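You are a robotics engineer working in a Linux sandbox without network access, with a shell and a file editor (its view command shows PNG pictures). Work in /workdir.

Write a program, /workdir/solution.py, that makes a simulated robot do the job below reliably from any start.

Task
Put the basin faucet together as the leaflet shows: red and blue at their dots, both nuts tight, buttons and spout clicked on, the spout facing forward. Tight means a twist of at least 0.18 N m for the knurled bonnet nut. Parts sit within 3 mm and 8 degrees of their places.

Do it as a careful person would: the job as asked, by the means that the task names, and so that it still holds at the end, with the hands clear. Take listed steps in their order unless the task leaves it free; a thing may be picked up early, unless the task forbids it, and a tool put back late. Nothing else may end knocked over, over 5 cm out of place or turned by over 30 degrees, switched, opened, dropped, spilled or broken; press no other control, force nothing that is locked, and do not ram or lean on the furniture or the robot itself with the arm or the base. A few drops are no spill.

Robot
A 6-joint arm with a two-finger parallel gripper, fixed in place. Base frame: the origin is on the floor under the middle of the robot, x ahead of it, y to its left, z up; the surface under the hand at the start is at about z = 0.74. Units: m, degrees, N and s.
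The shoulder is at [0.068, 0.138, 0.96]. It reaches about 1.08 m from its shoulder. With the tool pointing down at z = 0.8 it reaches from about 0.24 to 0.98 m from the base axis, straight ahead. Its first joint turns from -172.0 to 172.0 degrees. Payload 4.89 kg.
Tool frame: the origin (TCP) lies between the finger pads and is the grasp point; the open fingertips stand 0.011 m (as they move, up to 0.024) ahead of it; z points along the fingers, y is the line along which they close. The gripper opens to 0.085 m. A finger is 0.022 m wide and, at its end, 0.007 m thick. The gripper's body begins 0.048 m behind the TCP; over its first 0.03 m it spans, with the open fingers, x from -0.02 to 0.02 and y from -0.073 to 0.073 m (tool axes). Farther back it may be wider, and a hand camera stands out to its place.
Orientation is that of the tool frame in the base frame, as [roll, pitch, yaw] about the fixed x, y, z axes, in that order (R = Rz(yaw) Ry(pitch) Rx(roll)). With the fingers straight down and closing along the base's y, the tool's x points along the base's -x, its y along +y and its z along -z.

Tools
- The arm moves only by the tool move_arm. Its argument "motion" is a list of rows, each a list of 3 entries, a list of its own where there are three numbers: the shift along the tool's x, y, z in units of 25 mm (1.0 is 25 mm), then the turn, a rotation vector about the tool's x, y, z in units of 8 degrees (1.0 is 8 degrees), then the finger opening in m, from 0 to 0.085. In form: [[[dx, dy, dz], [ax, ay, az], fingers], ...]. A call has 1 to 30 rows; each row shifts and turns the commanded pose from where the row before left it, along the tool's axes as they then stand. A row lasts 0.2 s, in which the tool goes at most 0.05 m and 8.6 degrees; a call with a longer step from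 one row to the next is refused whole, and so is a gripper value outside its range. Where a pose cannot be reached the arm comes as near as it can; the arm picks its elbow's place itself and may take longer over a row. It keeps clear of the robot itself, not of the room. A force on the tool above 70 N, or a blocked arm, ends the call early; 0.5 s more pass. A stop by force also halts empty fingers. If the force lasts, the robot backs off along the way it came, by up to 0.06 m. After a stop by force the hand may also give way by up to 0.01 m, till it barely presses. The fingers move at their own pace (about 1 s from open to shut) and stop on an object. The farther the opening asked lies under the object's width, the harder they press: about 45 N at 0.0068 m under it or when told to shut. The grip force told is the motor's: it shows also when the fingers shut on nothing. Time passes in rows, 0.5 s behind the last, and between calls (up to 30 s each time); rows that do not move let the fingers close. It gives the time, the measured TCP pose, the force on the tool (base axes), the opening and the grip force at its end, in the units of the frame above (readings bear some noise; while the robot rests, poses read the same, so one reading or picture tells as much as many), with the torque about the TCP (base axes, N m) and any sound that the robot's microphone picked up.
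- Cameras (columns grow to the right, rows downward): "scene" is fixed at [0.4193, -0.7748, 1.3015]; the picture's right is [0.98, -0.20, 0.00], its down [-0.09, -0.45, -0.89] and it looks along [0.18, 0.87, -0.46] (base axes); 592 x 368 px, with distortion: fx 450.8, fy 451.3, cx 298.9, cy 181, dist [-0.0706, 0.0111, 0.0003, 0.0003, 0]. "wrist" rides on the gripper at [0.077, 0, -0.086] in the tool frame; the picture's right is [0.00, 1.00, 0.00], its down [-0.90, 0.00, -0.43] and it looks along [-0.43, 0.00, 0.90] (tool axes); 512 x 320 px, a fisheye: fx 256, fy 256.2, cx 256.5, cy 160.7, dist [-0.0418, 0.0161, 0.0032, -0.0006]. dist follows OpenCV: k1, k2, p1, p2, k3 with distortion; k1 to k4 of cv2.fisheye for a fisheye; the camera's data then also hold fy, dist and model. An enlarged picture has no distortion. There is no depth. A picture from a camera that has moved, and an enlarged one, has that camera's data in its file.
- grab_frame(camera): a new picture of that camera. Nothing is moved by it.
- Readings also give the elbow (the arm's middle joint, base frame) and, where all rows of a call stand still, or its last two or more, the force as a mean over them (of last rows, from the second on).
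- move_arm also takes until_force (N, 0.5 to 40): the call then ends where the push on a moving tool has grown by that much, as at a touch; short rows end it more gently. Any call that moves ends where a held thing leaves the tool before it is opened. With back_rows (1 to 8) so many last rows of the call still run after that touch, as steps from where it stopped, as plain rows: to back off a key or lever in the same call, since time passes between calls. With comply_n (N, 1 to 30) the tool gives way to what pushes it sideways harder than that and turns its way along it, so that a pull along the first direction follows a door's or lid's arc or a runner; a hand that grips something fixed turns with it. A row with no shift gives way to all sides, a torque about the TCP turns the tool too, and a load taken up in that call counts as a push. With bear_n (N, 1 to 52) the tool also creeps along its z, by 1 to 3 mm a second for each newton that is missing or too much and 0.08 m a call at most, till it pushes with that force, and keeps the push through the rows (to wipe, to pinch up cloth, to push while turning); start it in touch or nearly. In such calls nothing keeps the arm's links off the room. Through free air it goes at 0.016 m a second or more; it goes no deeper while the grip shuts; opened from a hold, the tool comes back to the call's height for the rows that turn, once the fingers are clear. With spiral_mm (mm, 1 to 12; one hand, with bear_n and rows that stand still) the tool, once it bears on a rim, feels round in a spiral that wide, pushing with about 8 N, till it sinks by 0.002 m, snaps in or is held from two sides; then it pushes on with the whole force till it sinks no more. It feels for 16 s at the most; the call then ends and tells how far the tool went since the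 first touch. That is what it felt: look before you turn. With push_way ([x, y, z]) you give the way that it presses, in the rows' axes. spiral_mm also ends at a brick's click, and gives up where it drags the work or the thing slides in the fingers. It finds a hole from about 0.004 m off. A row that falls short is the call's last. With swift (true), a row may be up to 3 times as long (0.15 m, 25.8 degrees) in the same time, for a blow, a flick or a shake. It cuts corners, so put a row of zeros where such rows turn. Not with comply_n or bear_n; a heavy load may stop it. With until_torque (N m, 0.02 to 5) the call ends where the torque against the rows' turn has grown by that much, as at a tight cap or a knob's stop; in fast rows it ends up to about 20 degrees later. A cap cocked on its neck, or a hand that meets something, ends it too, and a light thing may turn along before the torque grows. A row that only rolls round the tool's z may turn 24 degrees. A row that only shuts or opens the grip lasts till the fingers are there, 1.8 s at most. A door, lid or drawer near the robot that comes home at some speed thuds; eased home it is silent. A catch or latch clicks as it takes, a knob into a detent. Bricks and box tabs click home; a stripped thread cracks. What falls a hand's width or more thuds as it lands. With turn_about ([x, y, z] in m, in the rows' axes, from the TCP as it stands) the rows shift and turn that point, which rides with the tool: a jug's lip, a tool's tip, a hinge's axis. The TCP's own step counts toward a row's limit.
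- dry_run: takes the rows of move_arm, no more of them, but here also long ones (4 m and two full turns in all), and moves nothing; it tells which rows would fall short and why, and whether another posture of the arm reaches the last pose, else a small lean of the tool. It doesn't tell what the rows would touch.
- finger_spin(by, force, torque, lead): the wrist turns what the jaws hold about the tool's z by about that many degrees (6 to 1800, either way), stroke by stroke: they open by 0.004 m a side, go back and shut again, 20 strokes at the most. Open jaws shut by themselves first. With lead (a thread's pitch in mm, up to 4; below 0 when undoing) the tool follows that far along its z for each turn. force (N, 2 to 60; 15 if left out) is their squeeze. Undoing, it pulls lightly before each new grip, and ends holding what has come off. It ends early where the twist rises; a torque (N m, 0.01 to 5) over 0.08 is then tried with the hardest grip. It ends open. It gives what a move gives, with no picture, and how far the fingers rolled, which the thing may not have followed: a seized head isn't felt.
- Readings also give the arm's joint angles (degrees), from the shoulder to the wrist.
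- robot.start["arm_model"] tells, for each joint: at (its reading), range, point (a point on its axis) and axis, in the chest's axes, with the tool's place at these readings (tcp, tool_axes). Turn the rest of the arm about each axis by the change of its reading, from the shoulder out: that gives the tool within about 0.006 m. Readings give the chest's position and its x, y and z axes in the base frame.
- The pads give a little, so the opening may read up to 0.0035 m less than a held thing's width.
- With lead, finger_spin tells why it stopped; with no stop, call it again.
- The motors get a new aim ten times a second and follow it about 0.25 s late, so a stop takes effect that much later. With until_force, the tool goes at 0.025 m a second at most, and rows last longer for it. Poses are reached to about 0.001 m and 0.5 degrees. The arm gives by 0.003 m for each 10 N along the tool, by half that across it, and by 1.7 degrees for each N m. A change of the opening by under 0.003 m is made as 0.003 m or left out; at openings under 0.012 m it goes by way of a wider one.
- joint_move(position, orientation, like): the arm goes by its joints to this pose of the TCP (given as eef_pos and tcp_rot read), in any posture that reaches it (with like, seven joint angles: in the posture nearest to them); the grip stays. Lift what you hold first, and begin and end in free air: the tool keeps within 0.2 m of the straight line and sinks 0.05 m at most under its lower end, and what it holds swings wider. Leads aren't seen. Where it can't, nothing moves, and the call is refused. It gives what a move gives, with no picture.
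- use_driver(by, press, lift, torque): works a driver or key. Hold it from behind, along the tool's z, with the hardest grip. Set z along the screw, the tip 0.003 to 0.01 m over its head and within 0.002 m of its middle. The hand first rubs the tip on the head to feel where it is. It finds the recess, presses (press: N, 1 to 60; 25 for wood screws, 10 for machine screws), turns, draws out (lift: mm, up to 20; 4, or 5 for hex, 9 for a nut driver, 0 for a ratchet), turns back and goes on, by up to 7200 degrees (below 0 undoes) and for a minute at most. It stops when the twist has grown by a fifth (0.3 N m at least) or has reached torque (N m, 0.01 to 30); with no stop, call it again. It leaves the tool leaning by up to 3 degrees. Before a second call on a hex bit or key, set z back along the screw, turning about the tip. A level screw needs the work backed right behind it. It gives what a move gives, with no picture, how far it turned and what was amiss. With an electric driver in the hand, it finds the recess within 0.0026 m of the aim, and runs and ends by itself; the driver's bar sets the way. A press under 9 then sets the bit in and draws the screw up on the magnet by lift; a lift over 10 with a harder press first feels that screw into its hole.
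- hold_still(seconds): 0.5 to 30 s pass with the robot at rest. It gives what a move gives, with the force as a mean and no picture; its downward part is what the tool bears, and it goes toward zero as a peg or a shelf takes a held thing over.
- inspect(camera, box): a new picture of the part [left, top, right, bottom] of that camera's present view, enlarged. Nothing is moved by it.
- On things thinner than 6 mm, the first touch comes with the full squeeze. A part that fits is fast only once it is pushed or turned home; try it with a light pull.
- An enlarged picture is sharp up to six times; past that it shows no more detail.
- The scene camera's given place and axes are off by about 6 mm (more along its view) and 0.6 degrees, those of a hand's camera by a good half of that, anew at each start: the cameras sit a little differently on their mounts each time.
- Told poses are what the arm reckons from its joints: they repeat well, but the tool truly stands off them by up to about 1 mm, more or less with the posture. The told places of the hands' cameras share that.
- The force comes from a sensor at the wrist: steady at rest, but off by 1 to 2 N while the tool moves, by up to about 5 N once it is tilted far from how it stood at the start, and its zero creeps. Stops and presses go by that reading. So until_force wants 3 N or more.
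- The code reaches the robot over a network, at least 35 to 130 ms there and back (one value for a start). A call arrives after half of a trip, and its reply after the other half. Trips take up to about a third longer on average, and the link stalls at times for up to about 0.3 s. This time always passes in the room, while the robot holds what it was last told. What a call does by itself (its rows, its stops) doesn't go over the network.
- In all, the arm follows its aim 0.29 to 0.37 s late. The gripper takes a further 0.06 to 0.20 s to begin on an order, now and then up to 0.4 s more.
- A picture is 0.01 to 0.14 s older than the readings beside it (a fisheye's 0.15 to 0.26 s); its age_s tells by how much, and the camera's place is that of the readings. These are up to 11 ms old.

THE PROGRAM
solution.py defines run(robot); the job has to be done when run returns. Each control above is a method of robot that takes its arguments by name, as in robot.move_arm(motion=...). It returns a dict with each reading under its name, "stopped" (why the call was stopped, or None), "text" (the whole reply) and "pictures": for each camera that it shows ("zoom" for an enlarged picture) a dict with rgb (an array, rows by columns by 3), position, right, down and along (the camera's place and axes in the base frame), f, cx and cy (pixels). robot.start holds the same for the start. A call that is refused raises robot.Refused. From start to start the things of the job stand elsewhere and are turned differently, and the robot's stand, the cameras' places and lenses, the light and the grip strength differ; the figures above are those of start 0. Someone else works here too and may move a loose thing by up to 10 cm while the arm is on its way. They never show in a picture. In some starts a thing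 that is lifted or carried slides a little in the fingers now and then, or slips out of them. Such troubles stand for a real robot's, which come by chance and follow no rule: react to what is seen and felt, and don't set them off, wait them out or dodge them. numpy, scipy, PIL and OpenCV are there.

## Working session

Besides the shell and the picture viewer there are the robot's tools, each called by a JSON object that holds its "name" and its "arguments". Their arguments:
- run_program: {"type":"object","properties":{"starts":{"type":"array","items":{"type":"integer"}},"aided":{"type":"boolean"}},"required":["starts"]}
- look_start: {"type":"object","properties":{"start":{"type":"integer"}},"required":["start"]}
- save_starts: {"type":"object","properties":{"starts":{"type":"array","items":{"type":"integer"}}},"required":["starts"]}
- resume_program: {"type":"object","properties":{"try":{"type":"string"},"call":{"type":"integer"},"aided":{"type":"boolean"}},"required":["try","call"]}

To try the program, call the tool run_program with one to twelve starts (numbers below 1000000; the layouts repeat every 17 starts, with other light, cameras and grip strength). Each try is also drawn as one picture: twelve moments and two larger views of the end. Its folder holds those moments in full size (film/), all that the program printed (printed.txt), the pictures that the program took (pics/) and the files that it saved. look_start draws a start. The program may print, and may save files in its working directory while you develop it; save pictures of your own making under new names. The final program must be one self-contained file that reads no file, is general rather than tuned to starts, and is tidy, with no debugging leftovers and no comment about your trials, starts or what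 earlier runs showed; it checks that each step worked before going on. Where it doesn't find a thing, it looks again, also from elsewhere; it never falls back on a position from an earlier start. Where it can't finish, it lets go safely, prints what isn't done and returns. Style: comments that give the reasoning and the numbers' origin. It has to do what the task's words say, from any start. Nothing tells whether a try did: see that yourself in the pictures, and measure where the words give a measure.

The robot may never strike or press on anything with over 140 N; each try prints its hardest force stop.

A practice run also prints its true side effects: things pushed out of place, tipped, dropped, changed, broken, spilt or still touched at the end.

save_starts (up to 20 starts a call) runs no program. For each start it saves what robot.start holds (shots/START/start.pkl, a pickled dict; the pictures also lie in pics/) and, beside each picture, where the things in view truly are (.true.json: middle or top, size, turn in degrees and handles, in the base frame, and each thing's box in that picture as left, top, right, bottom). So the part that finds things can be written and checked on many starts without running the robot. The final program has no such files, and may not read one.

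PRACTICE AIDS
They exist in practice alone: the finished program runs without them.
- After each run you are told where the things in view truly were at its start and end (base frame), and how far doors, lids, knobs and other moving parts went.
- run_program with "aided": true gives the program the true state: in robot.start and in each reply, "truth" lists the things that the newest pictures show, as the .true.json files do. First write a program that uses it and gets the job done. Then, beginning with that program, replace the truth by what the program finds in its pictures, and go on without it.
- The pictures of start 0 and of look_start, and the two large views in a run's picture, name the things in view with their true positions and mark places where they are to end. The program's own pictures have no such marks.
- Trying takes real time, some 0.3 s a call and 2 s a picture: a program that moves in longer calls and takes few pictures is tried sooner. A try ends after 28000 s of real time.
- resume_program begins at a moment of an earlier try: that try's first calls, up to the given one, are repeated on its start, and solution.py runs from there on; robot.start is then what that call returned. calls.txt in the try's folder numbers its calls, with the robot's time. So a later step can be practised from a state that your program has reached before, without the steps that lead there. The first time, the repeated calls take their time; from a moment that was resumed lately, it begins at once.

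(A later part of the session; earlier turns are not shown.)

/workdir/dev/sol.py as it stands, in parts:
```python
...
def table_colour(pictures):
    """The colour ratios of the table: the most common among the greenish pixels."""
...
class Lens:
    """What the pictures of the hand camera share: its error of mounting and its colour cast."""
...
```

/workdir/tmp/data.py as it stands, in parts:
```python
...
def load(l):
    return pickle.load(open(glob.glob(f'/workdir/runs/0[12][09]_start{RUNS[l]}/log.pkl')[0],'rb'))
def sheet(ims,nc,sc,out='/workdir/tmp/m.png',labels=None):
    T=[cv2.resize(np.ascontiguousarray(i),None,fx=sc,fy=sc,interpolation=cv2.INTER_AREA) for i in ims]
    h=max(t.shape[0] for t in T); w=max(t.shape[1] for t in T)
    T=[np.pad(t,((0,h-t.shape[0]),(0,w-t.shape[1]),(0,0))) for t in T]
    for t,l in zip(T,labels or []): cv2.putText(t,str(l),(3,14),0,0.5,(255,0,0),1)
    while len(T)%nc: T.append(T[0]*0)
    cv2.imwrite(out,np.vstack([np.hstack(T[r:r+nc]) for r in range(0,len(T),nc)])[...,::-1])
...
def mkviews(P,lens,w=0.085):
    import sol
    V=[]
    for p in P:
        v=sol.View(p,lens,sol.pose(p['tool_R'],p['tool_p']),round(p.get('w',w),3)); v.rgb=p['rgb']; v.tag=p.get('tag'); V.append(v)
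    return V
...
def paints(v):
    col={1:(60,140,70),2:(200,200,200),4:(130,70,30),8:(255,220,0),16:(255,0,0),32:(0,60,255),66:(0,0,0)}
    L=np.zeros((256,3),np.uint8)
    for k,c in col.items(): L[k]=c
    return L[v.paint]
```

```bash
cd /workdir; cat dev/arm1.py; echo ------; cat tmp/data.py; echo -----; cat tmp/t2.py; echo ----; cat solution.py; echo ----; ls runs
```

```text
import numpy as np, cv2, pickle
from scipy.spatial.transform import Rotation
np.set_printoptions(precision=4,suppress=True,linewidth=160)
UP=np.array([0,0,1.]); DOWN=np.diag([-1.,1,-1])
def unit(v):
    v=np.asarray(v,float); return v/np.linalg.norm(v,axis=-1,keepdims=True)
def rv(v): return cv2.Rodrigues(np.asarray(v,float))[0]
def logr(R): return Rotation.from_matrix(R).as_rotvec()
def rz(a): return rv([0,0,np.radians(a)])
def tool(yaw,lean=0,roll=0): return rz(yaw)@DOWN@rv([0,np.radians(lean),0])@rv([np.radians(roll),0,0])
def skew(v): return np.array([[0,-v[2],v[1]],[v[2],0,-v[0]],[-v[1],v[0],0]])
def tip(w): return 0.011+0.94*(np.sqrt(0.0571**2-(w/2-0.0049)**2)-0.043)
CAMP=np.array([0.0765,0,-0.086]); CAMA=unit([-0.431,0,0.902])
class Kin:
    def __init__(s,start):
        m=start['arm_model']; P=np.array(m['point']); A=np.array(m['axis'])
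        s.o=np.array(start['chest position'])+P[0]; u=unit(A[1])
        flat=lambda v: np.linalg.norm(v-u*(v@u))
        s.upper=flat(P[3]-P[1]); s.fore=flat(P[4]-P[3]); z=np.array(m['tool_axes'][2]); a5=unit(A[5]); tcp=np.array(m['tcp'])
        s.d6=(tcp-P[5])@z; W=tcp-s.d6*z; s.d4=(W-P[0])@u; s.d5=(P[4]-W)@a5
        s.lim=np.array(m['range'])[[0,1,3,4,5,6]]
    def ik(s,p,R):
        z=R[:,2]; W=p-s.d6*z-s.o; rho=np.hypot(W[0],W[1])
        if rho<s.d4+0.05: return None
        q1=np.arctan2(W[1],W[0])-np.arcsin(s.d4/rho); e=np.array([np.cos(q1),np.sin(q1),0]); u=np.array([-e[1],e[0],0])
        a5=unit(np.cross(u,z)); W1=W+s.d5*a5; r,h=W1@e,W1[2]; d=np.hypot(r,h)
        c=(d*d-s.upper**2-s.fore**2)/(2*s.upper*s.fore)
        if abs(c)>1: return None
        q3=np.arccos(c); q2=np.arctan2(r,h)-np.arctan2(s.fore*np.sin(q3),s.upper+s.fore*c)
        q4=q2+q3-np.arctan2(a5[2],-a5@e)
        return np.degrees([q1,q2,q3,q4,np.arccos(z@u),np.arctan2(np.cross(a5,R[:,0])@z,a5@R[:,0])])
    def orient(s,q):
        q=np.radians(q)
        return rv([0,0,q[0]])@rv([0,q[1]+q[2]-q[3],0])@rv([np.pi/2-q[4],0,0])@DOWN@rv([0,0,q[5]])
class Arm:
    def __init__(s,robot):
        s.robot=robot; s.kin=Kin(robot.start); s.take(robot.start); s.resync(); s.opening=0.085 if s.last['finger_force']<2 else 0.0; s.log=[]
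        s.fish=robot.start['pictures']['wrist'] if 'wrist' in robot.start.get('pictures',{}) else pickle.load(open('/workdir/shots/7/start.pkl','rb'))['pictures']['wrist']
    def take(s,r):
        s.last=r; s.p=np.array(r['eef_pos']); s.R=Rotation.from_euler('xyz',r['tcp_rot'],degrees=True).as_matrix(); return r
    def resync(s):
        s.cp,s.cR=s.p.copy(),s.R.copy(); s.P=np.diag([1e-3]*3+[0.006]*3)**2
    def send(s,poses,free=True,**k):
        for i in range(0,len(poses),30):
            rows=[]; p0=s.cp
            for p,R in poses[i:i+30]:
                rows.append([(s.cR.T@(p-s.cp)/0.025).tolist(),(np.degrees(logr(s.cR.T@R))/8).tolist(),float(s.opening)]); s.cp,s.cR=np.array(p),R
            r=s.take(s.robot.move_arm(motion=rows,**k))
            if r['stopped'] or 'bear_n' in k or 'comply_n' in k: s.resync(); break
            F=np.eye(6); F[:3,3:]=-skew(s.cp-p0); s.P=F@s.P@F.T+np.diag([1e-4]*3+[3e-4]*3)**2
            if free:
                K=s.P@np.linalg.inv(s.P+np.diag([5e-4]*3+[0.004]*3)**2); d=K@np.r_[s.p-s.cp,logr(s.R@s.cR.T)]
                s.cp=s.cp+d[:3]; s.cR=rv(d[3:])@s.cR; s.P=(np.eye(6)-K)@s.P
        return r
    def line(s,p,R=None,step=0.03,ang=7,**k):
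        R=s.cR if R is None else R; p=np.array(p,float); w=logr(s.cR.T@R); d=p-s.cp
        n=int(max(1,np.ceil(np.linalg.norm(d)/step),np.ceil(np.degrees(np.linalg.norm(w))/ang)))
        return s.send([(s.cp+d*t,s.cR@rv(w*t)) for t in np.arange(1,n+1)/n],**k)
    def swing(s,p,R):
        k=s.kin; q0=k.ik(s.cp,s.cR); q1=k.ik(p,R); assert q1 is not None and abs(q1[5])<174,('unreachable',p,q1)
        cyl=lambda p: np.array([np.hypot(*(p-k.o)[:2]),np.arctan2((p-k.o)[1],(p-k.o)[0]),p[2]])
        a,b=cyl(s.cp),cyl(p)
        def at(t):
            c=a+(b-a)*t; return np.array([k.o[0]+c[0]*np.cos(c[1]),k.o[1]+c[0]*np.sin(c[1]),c[2]]),k.orient(q0+(q1-q0)*t)
        n=1
        while True:
            P=[at(t) for t in np.arange(n+1)/n]
            if all(np.linalg.norm(x[0]-y[0])<0.04 and np.degrees(np.linalg.norm(logr(x[1].T@y[1])))<8 for x,y in zip(P,P[1:])): break
            n+=1
        return s.send(P[1:])
    def fine(s,p,R,tol=0.0004):
        for i in range(6):
            s.line(p if i==0 else s.cp+(p-s.p)*0.7,R,free=i==0)
            if np.linalg.norm((s.p-p)[:2])<tol: break
    def grip(s,w,**k):
        s.opening=w; return s.send([(s.cp,s.cR)],**k)
    def say(s,tag):
        r=s.last; extra=[l for l in r['text'].split('\n') if l.split(':')[0] not in ('time_s','eef_pos','tcp_rot','ft_force','wrist_torque','grip_width','finger_force','joint angles','elbow','chest position','chest axes',"joints allow a turn about the tool's z of")]
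        print(tag,'t',r['time_s'],r['eef_pos'],r['tcp_rot'],'F',r['ft_force'],'T',r['wrist_torque'],'w',r['grip_width'],r['finger_force'],'|',r['stopped'],extra)
    def settle(s): return s.take(s.robot.hold_still(seconds=0.5))
    def zoom(s,target,size,tag=''):
        d=(np.array(target)-s.p-s.R@CAMP); al=s.R@CAMA; ri=s.R[:,1]; x,y,z=d@ri,d@np.cross(al,ri),d@al
        h=size/2/z; r=np.hypot(x,y)/z
        c=np.array([[x/z-h,y/z-h],[x/z+h,y/z+h]]); f=s.fish
        def px(c):
            r=np.linalg.norm(c)+1e-9; th=np.arctan(r); k=f['dist']; return np.array([f['cx'],f['cy']])+f['f']*th*(1+k[0]*th**2+k[1]*th**4+k[2]*th**6+k[3]*th**8)*c/r
        m=px(np.array([x,y])/z); hh=max(20,256*size/2/np.linalg.norm(d))
        box=[int(max(0,m[0]-hh)),int(max(0,m[1]-hh)),int(min(512,m[0]+hh)),int(min(320,m[1]+hh))]
        r=s.robot.inspect(camera='wrist',box=box); z=r['pictures']['zoom']; z.update(tool_p=s.p.copy(),tool_R=s.R.copy(),tag=tag,truth=r.get('truth'),box=box,target=np.array(target)); s.log.append(z); return z
    def zoom_scene(s,target,size,tag=''):
        f=s.robot.start['pictures']['scene'] if 'scene' in s.robot.start.get('pictures',{}) else s.scene
        d=np.array(target)-f['position']; z=d@f['along']; c=np.array([d@f['right'],d@f['down']])/z; r2=c@c
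        m=np.array([f['cx'],f['cy']])+f['f']*c*(1+f['dist'][0]*r2+f['dist'][1]*r2*r2); hh=f['f']*size/2/z
        box=[int(max(0,m[0]-hh*1.6)),int(max(0,m[1]-hh)),int(min(592,m[0]+hh*1.6)),int(min(368,m[1]+hh))]
        r=s.robot.inspect(camera='scene',box=box); z=r['pictures']['zoom']; z.update(tool_p=s.p.copy(),tool_R=s.R.copy(),tag='S'+tag,truth=r.get('truth')); s.log.append(z); return z
    def view(s,c,d,yaw,lean=0):
        R=tool(yaw,lean); s.swing(np.array(c)-R@(CAMP+CAMA*d),R); s.settle()
    def save(s): pickle.dump(s.log,open('log.pkl','wb'))
------
import pickle,glob,numpy as np,cv2
RUNS={0:102,1:120,2:104,3:105,4:123,5:107,6:108,7:109,8:110,**{k:102+k for k in range(9,17)}}
def load(l):
    return pickle.load(open(glob.glob(f'/workdir/runs/0[12][09]_start{RUNS[l]}/log.pkl')[0],'rb'))
def sheet(ims,nc,sc,out='/workdir/tmp/m.png',labels=None):
    T=[cv2.resize(np.ascontiguousarray(i),None,fx=sc,fy=sc,interpolation=cv2.INTER_AREA) for i in ims]
    h=max(t.shape[0] for t in T); w=max(t.shape[1] for t in T)
    T=[np.pad(t,((0,h-t.shape[0]),(0,w-t.shape[1]),(0,0))) for t in T]
    for t,l in zip(T,labels or []): cv2.putText(t,str(l),(3,14),0,0.5,(255,0,0),1)
    while len(T)%nc: T.append(T[0]*0)
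    cv2.imwrite(out,np.vstack([np.hstack(T[r:r+nc]) for r in range(0,len(T),nc)])[...,::-1])
import sys; sys.path.insert(0,'/workdir/dev')
np.set_printoptions(precision=2,suppress=True,linewidth=170)
def mkviews(P,lens,w=0.085):
    import sol
    V=[]
    for p in P:
        v=sol.View(p,lens,sol.pose(p['tool_R'],p['tool_p']),round(p.get('w',w),3)); v.rgb=p['rgb']; v.tag=p.get('tag'); V.append(v)
    return V
def draw(v,bodies,others=(),sc=1,crop=None,hand=False):
    import sol
    I=cv2.resize(v.rgb,None,fx=sc,fy=sc,interpolation=cv2.INTER_CUBIC)
    for b in list(bodies):
        pts=sol.edge_samples(v,b,[o for o in others if o is not b],0.001)[0]
        for u in v.pixels(pts): cv2.circle(I,tuple((((u+0.5)*sc-0.5)*16).round().astype(int).tolist()),9,(255,0,255),-1,cv2.LINE_AA,4)
    if hand:
        for pts,_ in v.hand.shape.creases:
            for u in v.pixels(sol.carry(v.hand.pose,pts)).clip(-999,999): cv2.circle(I,tuple((u*sc).round().astype(int).tolist()),1,(255,255,0),-1)
    if crop is not None:
        c=v.pixels(crop.middle())*sc; r=crop.shape.radius*1.05/np.linalg.norm(crop.middle()-v.eye)*v.f*sc
        M=np.array([[200/r,0,200-200/r*c[0]],[0,200/r,200-200/r*c[1]]]); I=cv2.warpAffine(I,M,(400,400),flags=cv2.INTER_AREA)
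    return I
def paints(v):
    col={1:(60,140,70),2:(200,200,200),4:(130,70,30),8:(255,220,0),16:(255,0,0),32:(0,60,255),66:(0,0,0)}
    L=np.zeros((256,3),np.uint8)
    for k,c in col.items(): L[k]=c
    return L[v.paint]
-----
from data import *
from sol import *
import time
def truth(T,n): return [np.array(t['centre']) for t in T if n in t['name']]
for l in map(int,sys.argv[1:]):
    P,T=load(l); P=P[1:]; t0=time.time()
    lens=Lens(table_colour(P[:10])); V=mkviews(P,lens); S=V[:10]; C=V[10:]
    grid=square(np.array([0.4,0.5,TABLE]),0.8)
    green=np.uint8(np.any([v.paint_at(grid)==GREEN for v in S],0)); g2=cv2.morphologyEx(green,cv2.MORPH_OPEN,disc(0.04))
    hull=cv2.fillConvexPoly(0*green,cv2.convexHull(cv2.findNonZero(g2)),1)>0
    wood=cv2.blur(paint_share(S,grid+0.02*Z,WOOD),(25,25))>0.1
    spots=patches(S,grid+0.05*Z,BRASS,0.022,hull&wood,6)
    R=search(S,BASE,spots,yaws(180,15),0.02,[]); b=R[0][1]; t1=time.time()
    R2=search(S,BASE,[b.middle()],[turn(Z,heading(b.pose[:3,0])+d+e) for d in range(-8,9,2) for e in (0,180)],0.006,[]); b=R2[0][1]
    b=fit(V,b,[],ON_TABLE,5*MM,True); b=fit(V,b,[],ON_TABLE,2*MM,True)
    print(l,'base',np.round([r[0] for r in R[:3]],2),round(R2[0][0],2),round(quality(S,b,[]),2),untwist(b.pose)[[0,1,5]]*[1e3,1e3,57.3],untwist(lens.mount)*1e3,round(t1-t0,1),round(time.time()-t1,1))
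    t0=time.time(); O=[b]
    free=hull&~footprint(O,grid,0.01)
    R=search(S,REST,patches(S,grid+0.012*Z,WOOD,0.08,free,3),yaws(360,10),0.07,O)
    q,r=best_fit(V,[x[1] for x in R[:3]],O,ON_TABLE,8*MM); O.append(r)
    print('  rest',np.round([x[0] for x in R[:3]],2),round(q,2),[(r.middle()-c)[:2]*1e3 for c in truth(T,'rest')],round(time.time()-t0,1)); t0=time.time()
    G0=spout_guesses(S,r.middle(),O,1)[0]; print('  first',(G0.middle()-truth(T,'faucet')[0])*1e3,end=''); G=spout_guesses(C,G0.middle(),O,12); t1=time.time()
    F=[fit(C,g,O,ANY_WAY,6*MM) for g in G]; Qs=[quality(C,f,O) for f in F]; sp=F[np.argmax(Qs)]; O.append(sp)
    print('  spout',(np.array(Qs)*100).astype(int),(sp.middle()-truth(T,'faucet')[0])*1e3,round(t1-t0,1),round(time.time()-t1,1)); t0=time.time()
    rod=fit(C,Body(ROD,r.pose@shift(np.r_[HOLDER,12]*MM)),O,freedom((2,2,0),(4,4,0)),4*MM); print('  rod',round(quality(C,rod,O),2),(rod.middle()-truth(T,'rod')[0])*1e3,end=' '); O.append(rod)
    for n,s,paint,h,size,A in (('cover',COVER,GREY,40,40,[np.eye(4)]),('nut',NUT,BRASS,12,36,[np.eye(4)]),('red valve',CARTRIDGE[RED],BRASS,30,16,[np.eye(4)]),('blue valve',CARTRIDGE[BLUE],BRASS,30,16,[np.eye(4)]),('red index',BUTTON[RED],RED,8,18,[np.eye(4)]),('blue index',BUTTON[BLUE],BLUE,8,18,[np.eye(4)]),('seal',SEAL,BLACK,6,30,[np.eye(4)]),('handle',HANDLE,GREY,12,40,yaws(90,15))):
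        for k in range(2 if n in('cover','nut','handle') else 1):
            R=search(S,s,patches(S,grid+h*MM*Z,paint,size*MM,hull&~footprint(O,grid,0.005),10),A,0.012,O); x=R[0][1]; O.append(x)
            nxt=[y[0] for y in R if min(np.linalg.norm((y[1].middle()-c)[:2]) for c in truth(T,n))>0.03]+[0]
            e=min(np.linalg.norm((x.middle()-c)[:2]) for c in truth(T,n))*1e3
            print(n[:7],f'{R[0][0]:.2f}/{nxt[0]:.2f} {e:.1f}'+('!!!' if e>5 else ''),end='; ')
    print(round(time.time()-t0,1),flush=True)
    pickle.dump((lens.mount,[o.pose for o in O]),open(f'w{l}.pkl','wb'))
----
import sys; sys.path.insert(0,'/workdir/dev')
from arm1 import *
def run(robot):
    a=Arm(robot); Z=0.74; T={}
    def note(r):
        for t in r.get('truth') or []: T[(t['name'],tuple(np.round(t['centre'],2)))]=t
    note(robot.start)
    def shot(cam,box,tag):
        r=robot.inspect(camera=cam,box=box); z=r['pictures']['zoom']; z.update(tool_p=a.p.copy(),tool_R=a.R.copy(),tag=tag,box=box,w=a.last['grip_width']); a.log.append(z); note(r)
    P=np.array([t['centre'][:2] for t in T.values() if t['name']!='leaflet'])-[0.06,0]; az=np.degrees(np.arctan2(P[:,1],P[:,0])); mid=(az.min()+az.max())/2
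    a.line([a.p[0],a.p[1],Z+0.34])
    shot('scene',[0,0,592,368],'scene')
    for r,offs in ((0.48,(-36,-18,0,18,36)),(0.72,(36,18,0,-18,-36))):
        for o in offs:
            a.swing(np.array([0.06,0,Z+0.33])+rz(mid+o)@[r,0,0],tool(mid+o)); a.settle(); shot('wrist',[96,0,416,320],'survey')
    c=np.array([t['centre'] for t in T.values() if t['name']=='faucet spout'][0]); c[2]=Z+0.04; az=np.degrees(np.arctan2(c[1],c[0]-0.06))
    C=[]; rad=lambda p: np.hypot(p[0]-0.06,p[1])
    for dy in range(-165,166,15):
        for lean in range(-20,61,10):
            R=tool(az+dy,lean); p=c-R@(CAMP+CAMA*0.30); q=a.kin.ik(p,R); cam=p+R@CAMP
            if q is None or abs(q[5])>170 or q[2]<15 or p[2]<Z+0.16 or cam[2]<Z+0.2: continue
            if max(rad(p),rad(cam),rad(p-0.25*R[:,2]))>rad(c)+0.02: continue
            C.append((p,R,R@CAMA,q))
    S=[max(C,key=lambda x:-x[2][2])]
    while len(S)<6: S.append(max(C,key=lambda x:min(np.linalg.norm(x[2]-y[2]) for y in S)))
    for p,R,d,q in sorted(S,key=lambda x:x[3][5]):
        a.swing(np.r_[a.cp[:2],max(a.cp[2],Z+0.2)],a.cR) if a.kin.ik(np.r_[a.cp[:2],max(a.cp[2],Z+0.2)],a.cR) is not None else None
        a.swing(p,R); a.settle(); a.zoom(c,0.24,'spout')
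    pickle.dump((a.log,list(T.values())),open('log.pkl','wb'))
----
002_start1
003_start3
005_start0
005_start1
005_start10
005_start11
005_start12
005_start2
005_start4
005_start5
005_start6
005_start7
005_start8
005_start9
006_start7
007_start7
008_start7
009_start7
010_start7
011_start24
012_start41
013_start41
014_start41
015_start41
016_start41
017_start41
018_start41
019_start102
019_start103
019_start104
019_start105
019_start106
019_start107
019_start108
019_start109
019_start110
020_start111
020_start112
020_start113
020_start114
020_start115
020_start116
020_start117
020_start118
020_start120
020_start123
```

```bash
cd /workdir/tmp; cat o1.txt o2.txt; cat > t.py <<'E'
from data import *
P,T=load(0)
for t in T: print(t)
sheet([p['rgb'] for p in P[1:11]]+[P[0]['rgb'][:512,:512]],4,0.72)
E
python3 t.py
```

```text
0 base [0.4  0.34 0.33] 0.87 0.69 [654.33 209.54 -78.54] [ 0.12 -2.93 -0.05 -5.92 -0.02 -7.12] 10.8 2.3
  rest [0.87 0.86 0.85] 0.69 [array([ 0.29, -0.97])] 6.5
  first [-206.83   11.24  -63.86]  spout [29 29 24 23 27 25 30 24 38 31 28 30] [31.11 -6.04  1.29] 3.7 3.5
  rod 0.48 [-1.08  1.27 -0.35] cover 0.98/0.96 2.5; cover 0.97/0.96 2.5; nut 0.97/0.53 0.2; nut 0.97/0.53 0.4; red val 0.62/0.12 1.0; blue va 0.63/0.12 0.0; red ind 0.67/0.41 1.1; blue in 0.81/0.00 1.1; seal 0.80/0.80 561.8!!!; handle 0.97/0.77 0.7; handle 0.91/0.77 0.7; 9.7
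1 base [0.47 0.43 0.43] 0.69 0.51 [557.24 607.63  -8.63] [-3.78 -2.41 -1.15 -3.6  -6.97  2.18] 10.6 2.4
  rest [0.83 0.81 0.8 ] 0.64 [array([0.99, 0.41])] 6.4
  first [  91.67 -328.4    49.77]  spout [25 25 25 24 26 25 24 25 28 25 25 28] [ -44.62 -118.73   62.14] 3.5 3.0
  rod 0.67 [-1.2  -0.7  -0.35] cover 0.99/0.87 1.3; cover 0.99/0.87 1.4; nut 0.97/0.52 2.5; nut 0.95/0.52 1.8; red val 0.59/0.13 1.6; blue va 0.63/0.13 0.7; red ind 0.66/0.00 0.4; blue in 0.81/0.72 2.3; seal 0.73/0.73 916.8!!!; handle 0.93/0.77 1.4; handle 0.91/0.77 2.1; 9.5
2 base [0.42 0.41 0.39] 0.44 0.33 [342.67 480.82 167.76] [-2.57  5.07  2.44 14.67  5.2   3.82] 11.3 2.5
  rest [0.78 0.76 0.74] 0.63 [array([ 0.57, -0.17])] 8.5
  first [ 1.74 -0.39  1.66]  spout [56 45 48 43 46 46 42 49 44 43 42 39] [ 2.95  1.68 -4.11] 3.8 4.9
  rod 0.68 [ 0.3  -0.   -0.35] cover 0.97/0.89 0.7; cover 0.97/0.89 0.8; nut 0.97/0.50 1.1; nut 0.96/0.50 0.8; red val 0.50/0.11 1.1; blue va 0.60/0.11 1.5; red ind 0.74/0.00 1.8; blue in 0.77/0.53 0.7; seal 0.59/0.50 1.3; handle 0.89/0.82 0.5; handle 0.86/0.82 0.5; 10.0
3 base [0.7  0.69 0.4 ] 0.84 0.67 [448.07 674.5   -4.94] [-3.27  0.81  5.02 -1.78  2.94 -1.19] 10.4 2.5
  rest [0.82 0.82 0.74] 0.62 [array([-0.  ,  1.26])] 5.1
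  first [  89.85 -224.17   23.46]  spout [21 23 27 22 23 23 22 22 22 24 18 23] [45.01 51.18 25.23] 3.6 3.0
  rod 0.68 [-0.45  0.11 -0.35] cover 0.98/0.97 3.1; cover 0.97/0.97 361.7!!!; nut 0.97/0.58 0.9; nut 0.96/0.58 2.1; red val 0.69/0.12 1.1; blue va 0.68/0.15 1.4; red ind 0.65/0.00 3.4; blue in 0.80/0.71 1.8; seal 0.74/0.46 1.4; handle 0.96/0.90 2.5; handle 0.95/0.90 1.5; 8.7
4 base [0.48 0.46 0.44] 0.53 0.43 [594.2  594.23  -3.81] [-1.13  3.84 -4.25  4.88  8.26 -7.68] 11.1 2.4
  rest [0.82 0.82 0.82] 0.39 [array([0.4 , 2.49])] 6.7
  first [4.35 8.62 7.21]  spout [46 40 37 35 35 34 32 37 35 37 37 31] [-3.32 -1.29  9.45] 3.7 3.6
  rod 0.36 [ 4.7   7.88 -0.35] cover 0.98/0.82 14.5!!!; cover 0.93/0.82 11.6!!!; nut 0.95/0.47 12.1!!!; nut 0.85/0.47 7.8!!!; red val 0.39/0.12 9.2!!!; blue va 0.52/0.12 10.4!!!; red ind 0.61/0.00 8.3!!!; blue in 0.68/0.48 11.5!!!; seal 0.68/0.68 359.6!!!; handle 0.96/0.77 13.6!!!; handle 0.86/0.77 11.8!!!; 7.7
6 base [0.81 0.45 0.37] 0.86 0.67 [274.25 666.51   2.06] [ -1.64  -0.43   0.42 -10.56   6.6   -1.23] 11.2 2.5
  rest [0.83 0.82 0.71] 0.59 [array([-1.47,  0.93])] 5.9
  first [ 0.4   0.48 -2.45]  spout [58 52 52 50 48 49 45 50 48 41 45 45] [ 2.62  2.76 -3.66] 3.6 3.9
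  rod 0.62 [-0.13  0.41 -0.35] cover 0.97/0.97 675.1!!!; cover 0.94/0.94 1.3; nut 0.97/0.51 1.5; nut 0.95/0.51 1.8; red val 0.58/0.12 0.5; blue va 0.57/0.10 1.8; red ind 0.63/0.00 4.5; blue in 0.80/0.62 2.1; seal 0.55/0.41 4.7; handle 0.93/0.73 1.8; handle 0.92/0.73 1.2; 9.4
7 base [0.45 0.41 0.41] 0.85 0.73 [630.36 400.38 -31.5 ] [ 0.39  0.35  4.87 -2.86  1.1  -1.03] 11.0 2.5
  rest [0.83 0.81 0.81] 0.76 [array([-0.63, -0.49])] 7.2
  first [-2.55  1.44  0.02]  spout [67 60 50 51 50 51 51 52 54 42 47 44] [-2.99  2.9  -1.83] 3.7 4.2
  rod 0.66 [-0.32 -0.99 -0.35] cover 0.96/0.96 613.7!!!; cover 0.96/0.94 2.0; nut 0.99/0.52 1.0; nut 0.98/0.52 1.0; red val 0.71/0.12 1.4; blue va 0.72/0.13 0.5; red ind 0.68/0.00 1.3; blue in 0.85/0.57 1.1; seal 0.84/0.84 473.7!!!; handle 0.95/0.71 0.5; handle 0.91/0.71 0.9; 9.8
8 base [0.8  0.35 0.35] 0.83 0.69 [448.12 595.58   0.8 ] [-4.64  1.31 -0.06 -2.65  1.83 -3.06] 10.9 2.6
  rest [0.84 0.79 0.75] 0.71 [array([-0.71, -0.65])] 5.6
  first [-4.36  2.12 -3.9 ]  spout [62 60 58 58 55 51 38 45 42 54 45 43] [-2.65  3.82 -2.38] 3.9 5.0
  rod 0.78 [-1.24 -0.47 -0.35] cover 0.96/0.85 2.1; cover 0.95/0.85 1.5; nut 0.99/0.57 1.8; nut 0.98/0.57 0.7; red val 0.65/0.13 1.8; blue va 0.65/0.11 0.5; red ind 0.68/0.00 0.8; blue in 0.84/0.57 3.2; seal 0.59/0.44 3.3; handle 0.93/0.72 1.0; handle 0.93/0.72 1.0; 9.4
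5 base [0.4  0.36 0.34] 0.84 0.7 [745.51 234.85 -38.55] [-3.29 -2.08  4.91 -5.53 -0.21  2.92] 10.6 2.3
  rest [0.8  0.79 0.76] 0.66 [array([-0.6 , -0.31])] 4.9
  first [-4.28 -1.97  2.22]  spout [62 51 50 48 50 41 50 45 47 39 40 38] [-3.93  1.96 -4.33] 3.8 4.2
  rod 0.71 [-0.64 -0.92 -0.35] cover 0.99/0.99 485.0!!!; cover 0.96/0.83 1.6; nut 0.97/0.59 1.1; nut 0.96/0.59 0.8; red val 0.65/0.12 0.5; blue va 0.77/0.12 1.5; red ind 0.69/0.00 1.4; blue in 0.75/0.61 0.7; seal 0.75/0.75 713.4!!!; handle 0.94/0.69 0.5; handle 0.91/0.69 0.5; 8.8
9 base [0.6  0.55 0.38] 0.76 0.63 [266.38 677.71   5.39] [-0.13 -5.72 -1.66 -7.27  6.51 -2.42] 10.7 2.6
  rest [0.86 0.84 0.84] 0.74 [array([0.04, 1.68])] 7.7
  first [ 0.85  0.92 -0.12]  spout [66 59 45 55 41 42 40 50 41 47 38 50] [-1.88 -0.99 -0.92] 3.7 3.8
  rod 0.63 [-4.16  1.92 -0.35] cover 0.98/0.96 1.1; cover 0.96/0.96 0.8; nut 0.97/0.53 1.8; nut 0.97/0.53 2.1; red val 0.52/0.13 0.3; blue va 0.66/0.10 2.5; red ind 0.69/0.00 4.5; blue in 0.83/0.67 1.8; seal 0.64/0.24 1.6; handle 0.89/0.79 4.0; handle 0.86/0.79 2.5; 8.0
10 base [0.71 0.46 0.37] 0.79 0.68 [224.85 622.78  11.34] [-3.83 -0.39  6.81 -3.67  0.62 -5.12] 11.0 2.7
  rest [0.87 0.84 0.83] 0.68 [array([-0.01,  0.22])] 7.4
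  first [-2.06  0.85 -3.07]  spout [67 62 48 55 58 43 52 52 42 37 49 40] [-0.83  5.39 -1.27] 3.6 4.0
  rod 0.71 [-0.58 -0.76 -0.35] cover 0.99/0.95 2.1; cover 0.96/0.95 1.5; nut 0.98/0.53 1.1; nut 0.95/0.53 1.5; red val 0.50/0.12 0.3; blue va 0.57/0.12 1.1; red ind 0.67/0.00 2.0; blue in 0.85/0.56 0.5; seal 0.69/0.69 329.8!!!; handle 0.92/0.72 0.7; handle 0.88/0.72 0.9; 9.1
11 base [0.78 0.78 0.46] 0.85 0.69 [337.65 690.85   2.53] [ 1.56 -0.52  1.61 -3.19 10.12 -1.41] 11.2 2.4
  rest [0.92 0.89 0.85] 0.64 [array([-4.22, -0.02])] 7.0
  first [-5.31 -0.42 -3.25]  spout [51 50 45 44 45 43 38 39 42 41 37 43] [ 0.66  6.13 -3.5 ] 3.5 3.1
  rod 0.47 [-1.17 -1.07 -0.35] cover 0.99/0.77 4.5; cover 0.95/0.77 3.4; nut 0.97/0.55 2.8; nut 0.97/0.55 4.3; red val 0.52/0.12 3.6; blue va 0.70/0.11 3.6; red ind 0.63/0.00 3.6; blue in 0.86/0.68 3.4; seal 0.82/0.82 649.4!!!; handle 0.93/0.74 3.6; handle 0.92/0.74 4.6; 9.1
12 base [0.53 0.44 0.44] 0.73 0.65 [429.41 532.51  -7.76] [-1.28  0.89 -8.43 -5.73  1.98 -1.54] 9.5 2.5
  rest [0.8  0.76 0.76] 0.61 [array([-0.09,  0.11])] 5.1
  first [-4.69 -2.12  5.01]  spout [57 57 52 42 40 41 35 35 34 33 35 35] [ 1.76 -0.75 -0.37] 3.5 3.4
  rod 0.67 [ 0.14  0.34 -0.35] cover 0.99/0.79 0.9; cover 0.94/0.79 1.2; nut 0.96/0.51 1.0; nut 0.95/0.51 2.0; red val 0.55/0.14 0.5; blue va 0.36/0.14 1.4; red ind 0.64/0.00 2.3; blue in 0.80/0.55 1.0; seal 0.48/0.36 2.0; handle 0.92/0.74 0.6; handle 0.90/0.74 1.8; 9.3
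13 base [0.44 0.38 0.3 ] 0.47 0.39 [404.34 496.35  -4.16] [-1.59  5.92 -3.01  7.43  2.26 -3.47] 9.6 2.4
  rest [0.78 0.77 0.76] 0.59 [array([-0.12,  2.86])] 7.7
  first [-4.36  1.33 -0.62]  spout [56 42 39 40 38 39 37 46 36 42 36 34] [-3.    0.06 -0.15] 3.7 3.6
  rod 0.5 [ 0.3   2.52 -0.35] cover 0.97/0.76 3.0; cover 0.76/0.76 483.7!!!; nut 0.96/0.52 3.5; nut 0.96/0.52 5.1!!!; red val 0.42/0.13 4.7; blue va 0.55/0.10 3.3; red ind 0.64/0.00 6.4!!!; blue in 0.82/0.57 4.1; seal 0.47/0.47 86.2!!!; handle 0.91/0.73 4.3; handle 0.88/0.73 2.2; 8.4
14 base [0.45 0.45 0.38] 0.45 0.37 [716.78 250.26 132.09] [ 1.07  0.9   0.53  0.72 -1.1  -5.16] 10.9 2.6
  rest [0.78 0.75 0.75] 0.59 [array([ 1.99, -1.83])] 7.6
  first [-7.75 -4.91  8.82]  spout [67 59 52 54 49 48 45 47 45 44 48 42] [-3.52  0.91  0.73] 3.6 3.6
  rod 0.52 [ 3.26 -1.3  -0.35] cover 0.93/0.87 4.6; cover 0.93/0.87 2.1; nut 0.91/0.50 4.3; nut 0.89/0.50 2.0; red val 0.22/0.10 6.4!!!; blue va 0.67/0.12 5.3!!!; red ind 0.62/0.26 0.8; blue in 0.54/0.54 887.9!!!; seal 0.53/0.50 4.6; handle 0.86/0.74 7.3!!!; handle 0.84/0.74 3.5; 10.3
15 base [0.37 0.34 0.34] 0.82 0.7 [663.75 266.03 -38.86] [-0.47 -2.47  6.37 -3.04  2.42 -0.04] 11.0 2.5
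  rest [0.89 0.89 0.83] 0.71 [array([0.25, 0.  ])] 7.6
  first [-3.01 -2.19  1.37]  spout [61 58 42 55 39 47 37 50 58 46 47 35] [-3.28 -2.47 -2.15] 3.5 3.2
  rod 0.69 [ 0.35 -0.25 -0.35] cover 0.99/0.91 2.0; cover 0.96/0.91 1.3; nut 0.99/0.54 0.5; nut 0.97/0.54 0.4; red val 0.66/0.12 1.4; blue va 0.68/0.15 1.6; red ind 0.72/0.00 1.5; blue in 0.82/0.59 0.5; seal 0.84/0.84 1000.4!!!; handle 0.95/0.73 1.3; handle 0.93/0.76 1.0; 9.5
16 base [0.45 0.35 0.34] 0.86 0.7 [589.65 377.72 -33.31] [ 1.4  -5.89  1.89 -7.34  0.85 -3.65] 10.5 2.5
  rest [0.79 0.78 0.78] 0.67 [array([-0.62, -0.41])] 7.2
  first [-1.68  3.95 -4.33]  spout [61 52 42 44 48 43 48 38 49 45 45 40] [-0.61  3.33 -1.88] 3.6 3.6
  rod 0.76 [-0.51 -0.42 -0.35] cover 0.97/0.92 3.0; cover 0.94/0.92 1.8; nut 0.98/0.56 0.9; nut 0.97/0.56 0.8; red val 0.61/0.12 1.8; blue va 0.78/0.11 1.6; red ind 0.66/0.00 1.7; blue in 0.83/0.62 0.7; seal 0.53/0.53 1.8; handle 0.92/0.80 0.9; handle 0.88/0.80 0.9; 8.4
{'name': 'red valve cartridge', 'centre': [0.763, 0.181, 0.77], 'size': [0.02, 0.02, 0.061], 'yaw': -2.0, 'tilt': 0, 'foot_top_z': [0.74, 0.801]}
{'name': 'chrome valve cover', 'centre': [0.661, 0.695, 0.76], 'size': [0.044, 0.044, 0.041], 'yaw': 68.0, 'tilt': 0, 'foot_top_z': [0.74, 0.781]}
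{'name': 'cross handle', 'centre': [0.702, 0.522, 0.748], 'size': [0.057, 0.057, 0.016], 'yaw': -14.0, 'tilt': 0, 'foot_top_z': [0.74, 0.756]}
{'name': 'blue valve cartridge', 'centre': [0.432, 0.444, 0.77], 'size': [0.02, 0.02, 0.061], 'yaw': 22.0, 'tilt': 0, 'foot_top_z': [0.74, 0.801]}
{'name': 'chrome valve cover', 'centre': [0.837, -0.281, 0.76], 'size': [0.044, 0.044, 0.041], 'yaw': 115.0, 'tilt': 0, 'foot_top_z': [0.74, 0.781]}
{'name': 'cross handle', 'centre': [0.774, -0.134, 0.748], 'size': [0.057, 0.057, 0.016], 'yaw': 95.0, 'tilt': 0, 'foot_top_z': [0.74, 0.756]}
{'name': 'black spout seal', 'centre': [0.854, -0.131, 0.744], 'size': [0.031, 0.031, 0.008], 'yaw': -157.0, 'tilt': 0, 'foot_top_z': [0.74, 0.748]}
{'name': 'drain lift rod', 'centre': [0.76, 0.459, 0.793], 'size': [0.014, 0.014, 0.082], 'yaw': -65.0, 'tilt': 2, 'foot_top_z': [0.752, 0.834]}
{'name': 'knurled bonnet nut', 'centre': [0.49, 0.527, 0.748], 'size': [0.036, 0.036, 0.016], 'yaw': 145.0, 'tilt': 0, 'foot_top_z': [0.74, 0.756]}
{'name': 'red index button', 'centre': [0.563, 0.43, 0.746], 'size': [0.018, 0.018, 0.012], 'yaw': -32.0, 'tilt': 0, 'foot_top_z': [0.74, 0.751]}
{'name': 'knurled bonnet nut', 'centre': [0.724, -0.003, 0.748], 'size': [0.036, 0.036, 0.016], 'yaw': 49.0, 'tilt': 0, 'foot_top_z': [0.74, 0.756]}
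{'name': 'blue index button', 'centre': [0.812, 0.126, 0.746], 'size': [0.018, 0.018, 0.012], 'yaw': 78.0, 'tilt': 0, 'foot_top_z': [0.74, 0.751]}
{'name': 'faucet spout', 'centre': [0.833, 0.315, 0.799], 'size': [0.03, 0.127, 0.104], 'yaw': -169.0, 'tilt': 7, 'foot_top_z': [0.74, 0.859]}
{'name': 'spout rest', 'centre': [0.795, 0.383, 0.768], 'size': [0.19, 0.06, 0.056], 'yaw': -65.0, 'tilt': 0, 'foot_top_z': [0.74, 0.796]}
{'name': 'leaflet', 'centre': [1.013, 0.223, 0.873], 'size': [0.42, 0.193, 0.265], 'yaw': -80.0, 'tilt': 0, 'foot_top_z': [0.74, 1.005]}
```

View /workdir/tmp/m.png

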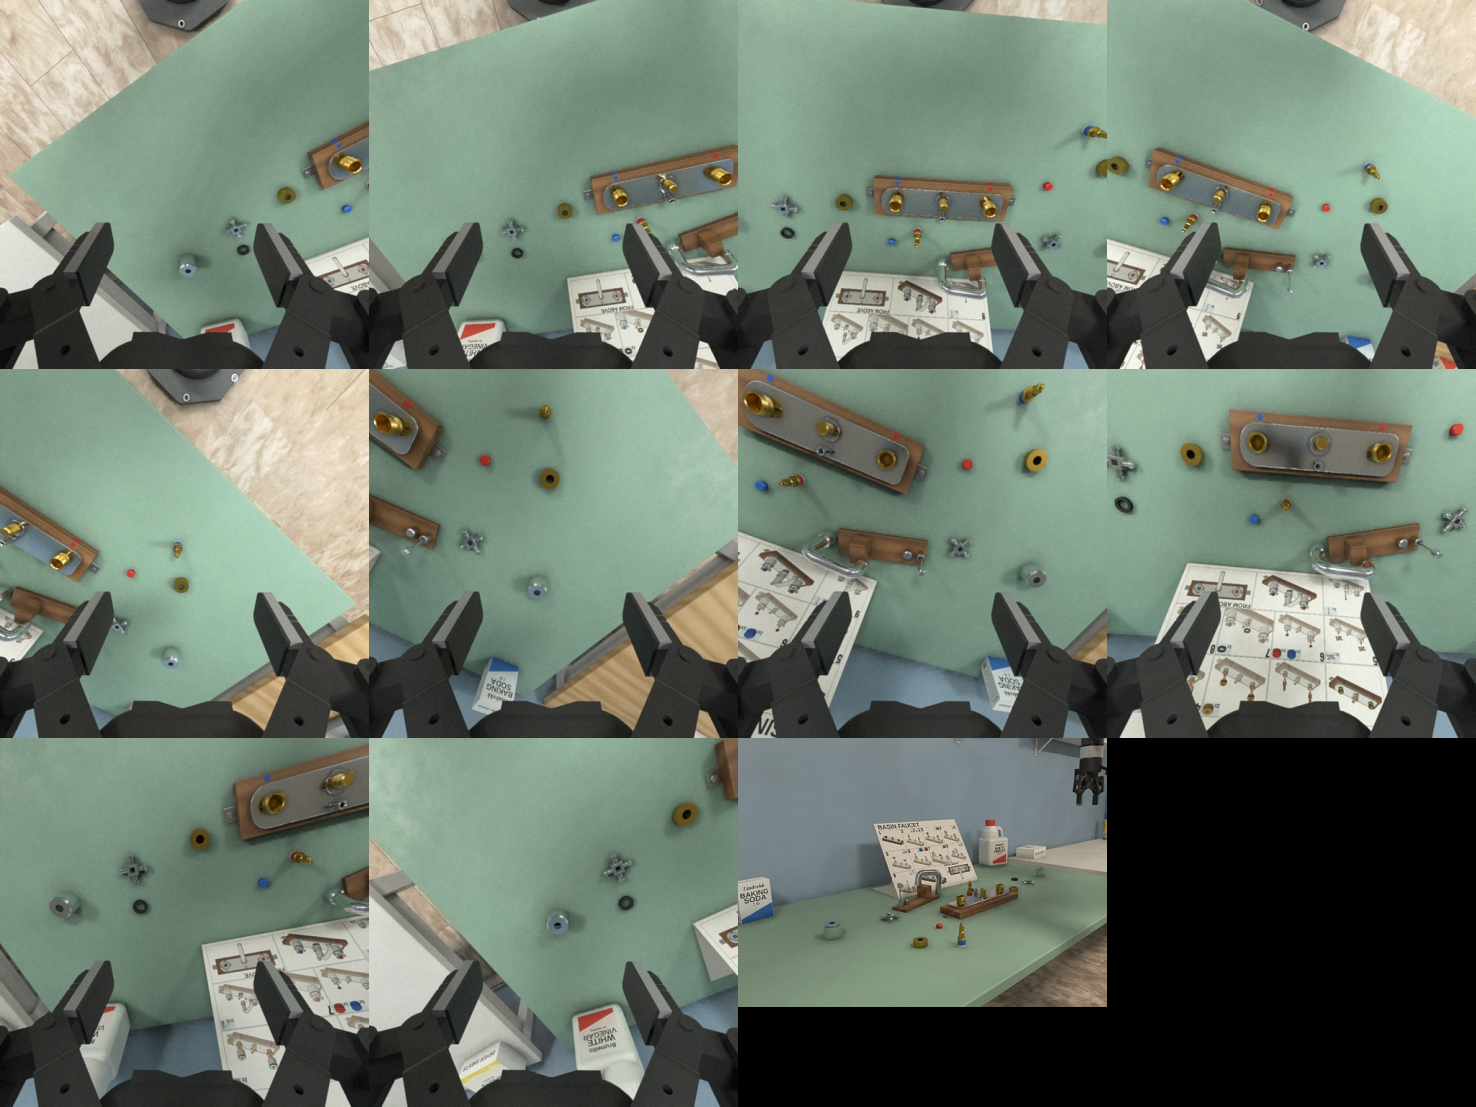

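```bash
cd /workdir/tmp; cat > t.py <<'E'
from data import *
from sol import *
ims=[]
for l in (0,3,1):
    P,T=load(l); P=P[1:]; lens=Lens(table_colour(P[:10])); V=mkviews(P[10:16],lens)
    ims+=[v.rgb for v in V]+[paints(v) for v in V]
sheet(ims,6,0.5)
import pickle
s=pickle.load(open('/workdir/shots/7/start.pkl','rb')); print(s['arm_model'],s['joint angles'],s.keys())
E
python3 t.py
```

```text
{'at': [41.4, 2.19, 0.0, 94.18, 96.26, 90.0, 41.42], 'range': [[-170.0, 170.0], [-95.0, 112.0], [0.0, 0.0], [2.0, 164.0], [-66.0, 273.0], [-170.0, 170.0], [-175.0, 175.0]], 'point': [[0.06, 0.0, 0.0], [-0.0313, 0.1035, 0.0], [-0.0313, 0.1035, 0.0], [0.0676, 0.016, 0.4247], [0.3598, 0.2736, 0.3812], [0.2758, 0.3689, 0.3812], [0.3507, 0.4349, 0.281]], 'axis': [[0.0, 0.0, 1.0], [-0.6613, 0.7501, 0.0], [0.0, 0.0, 0.0], [-0.6613, 0.7501, 0.0], [0.6613, -0.7501, 0.0], [-0.7501, -0.6613, 0.002], [-0.0015, -0.0013, -1.0]], 'slides': [False, False, False, False, False, False, False], 'tcp': [0.3505, 0.4347, 0.1389], 'tool_axes': [[-1.0, 0.0004, 0.0015], [0.0004, 1.0, -0.0013], [-0.0015, -0.0013, -1.0]]} [41.4, 2.2, 0.0, 94.2, 96.3, 90.0, 41.4] dict_keys(['stopped', 'text', 'time_s', 'eef_pos', 'tcp_rot', 'ft_force', 'wrist_torque', 'grip_width', 'finger_force', 'joint angles', 'elbow', 'chest position', 'chest axes', 'pictures', 'arm_model'])
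```

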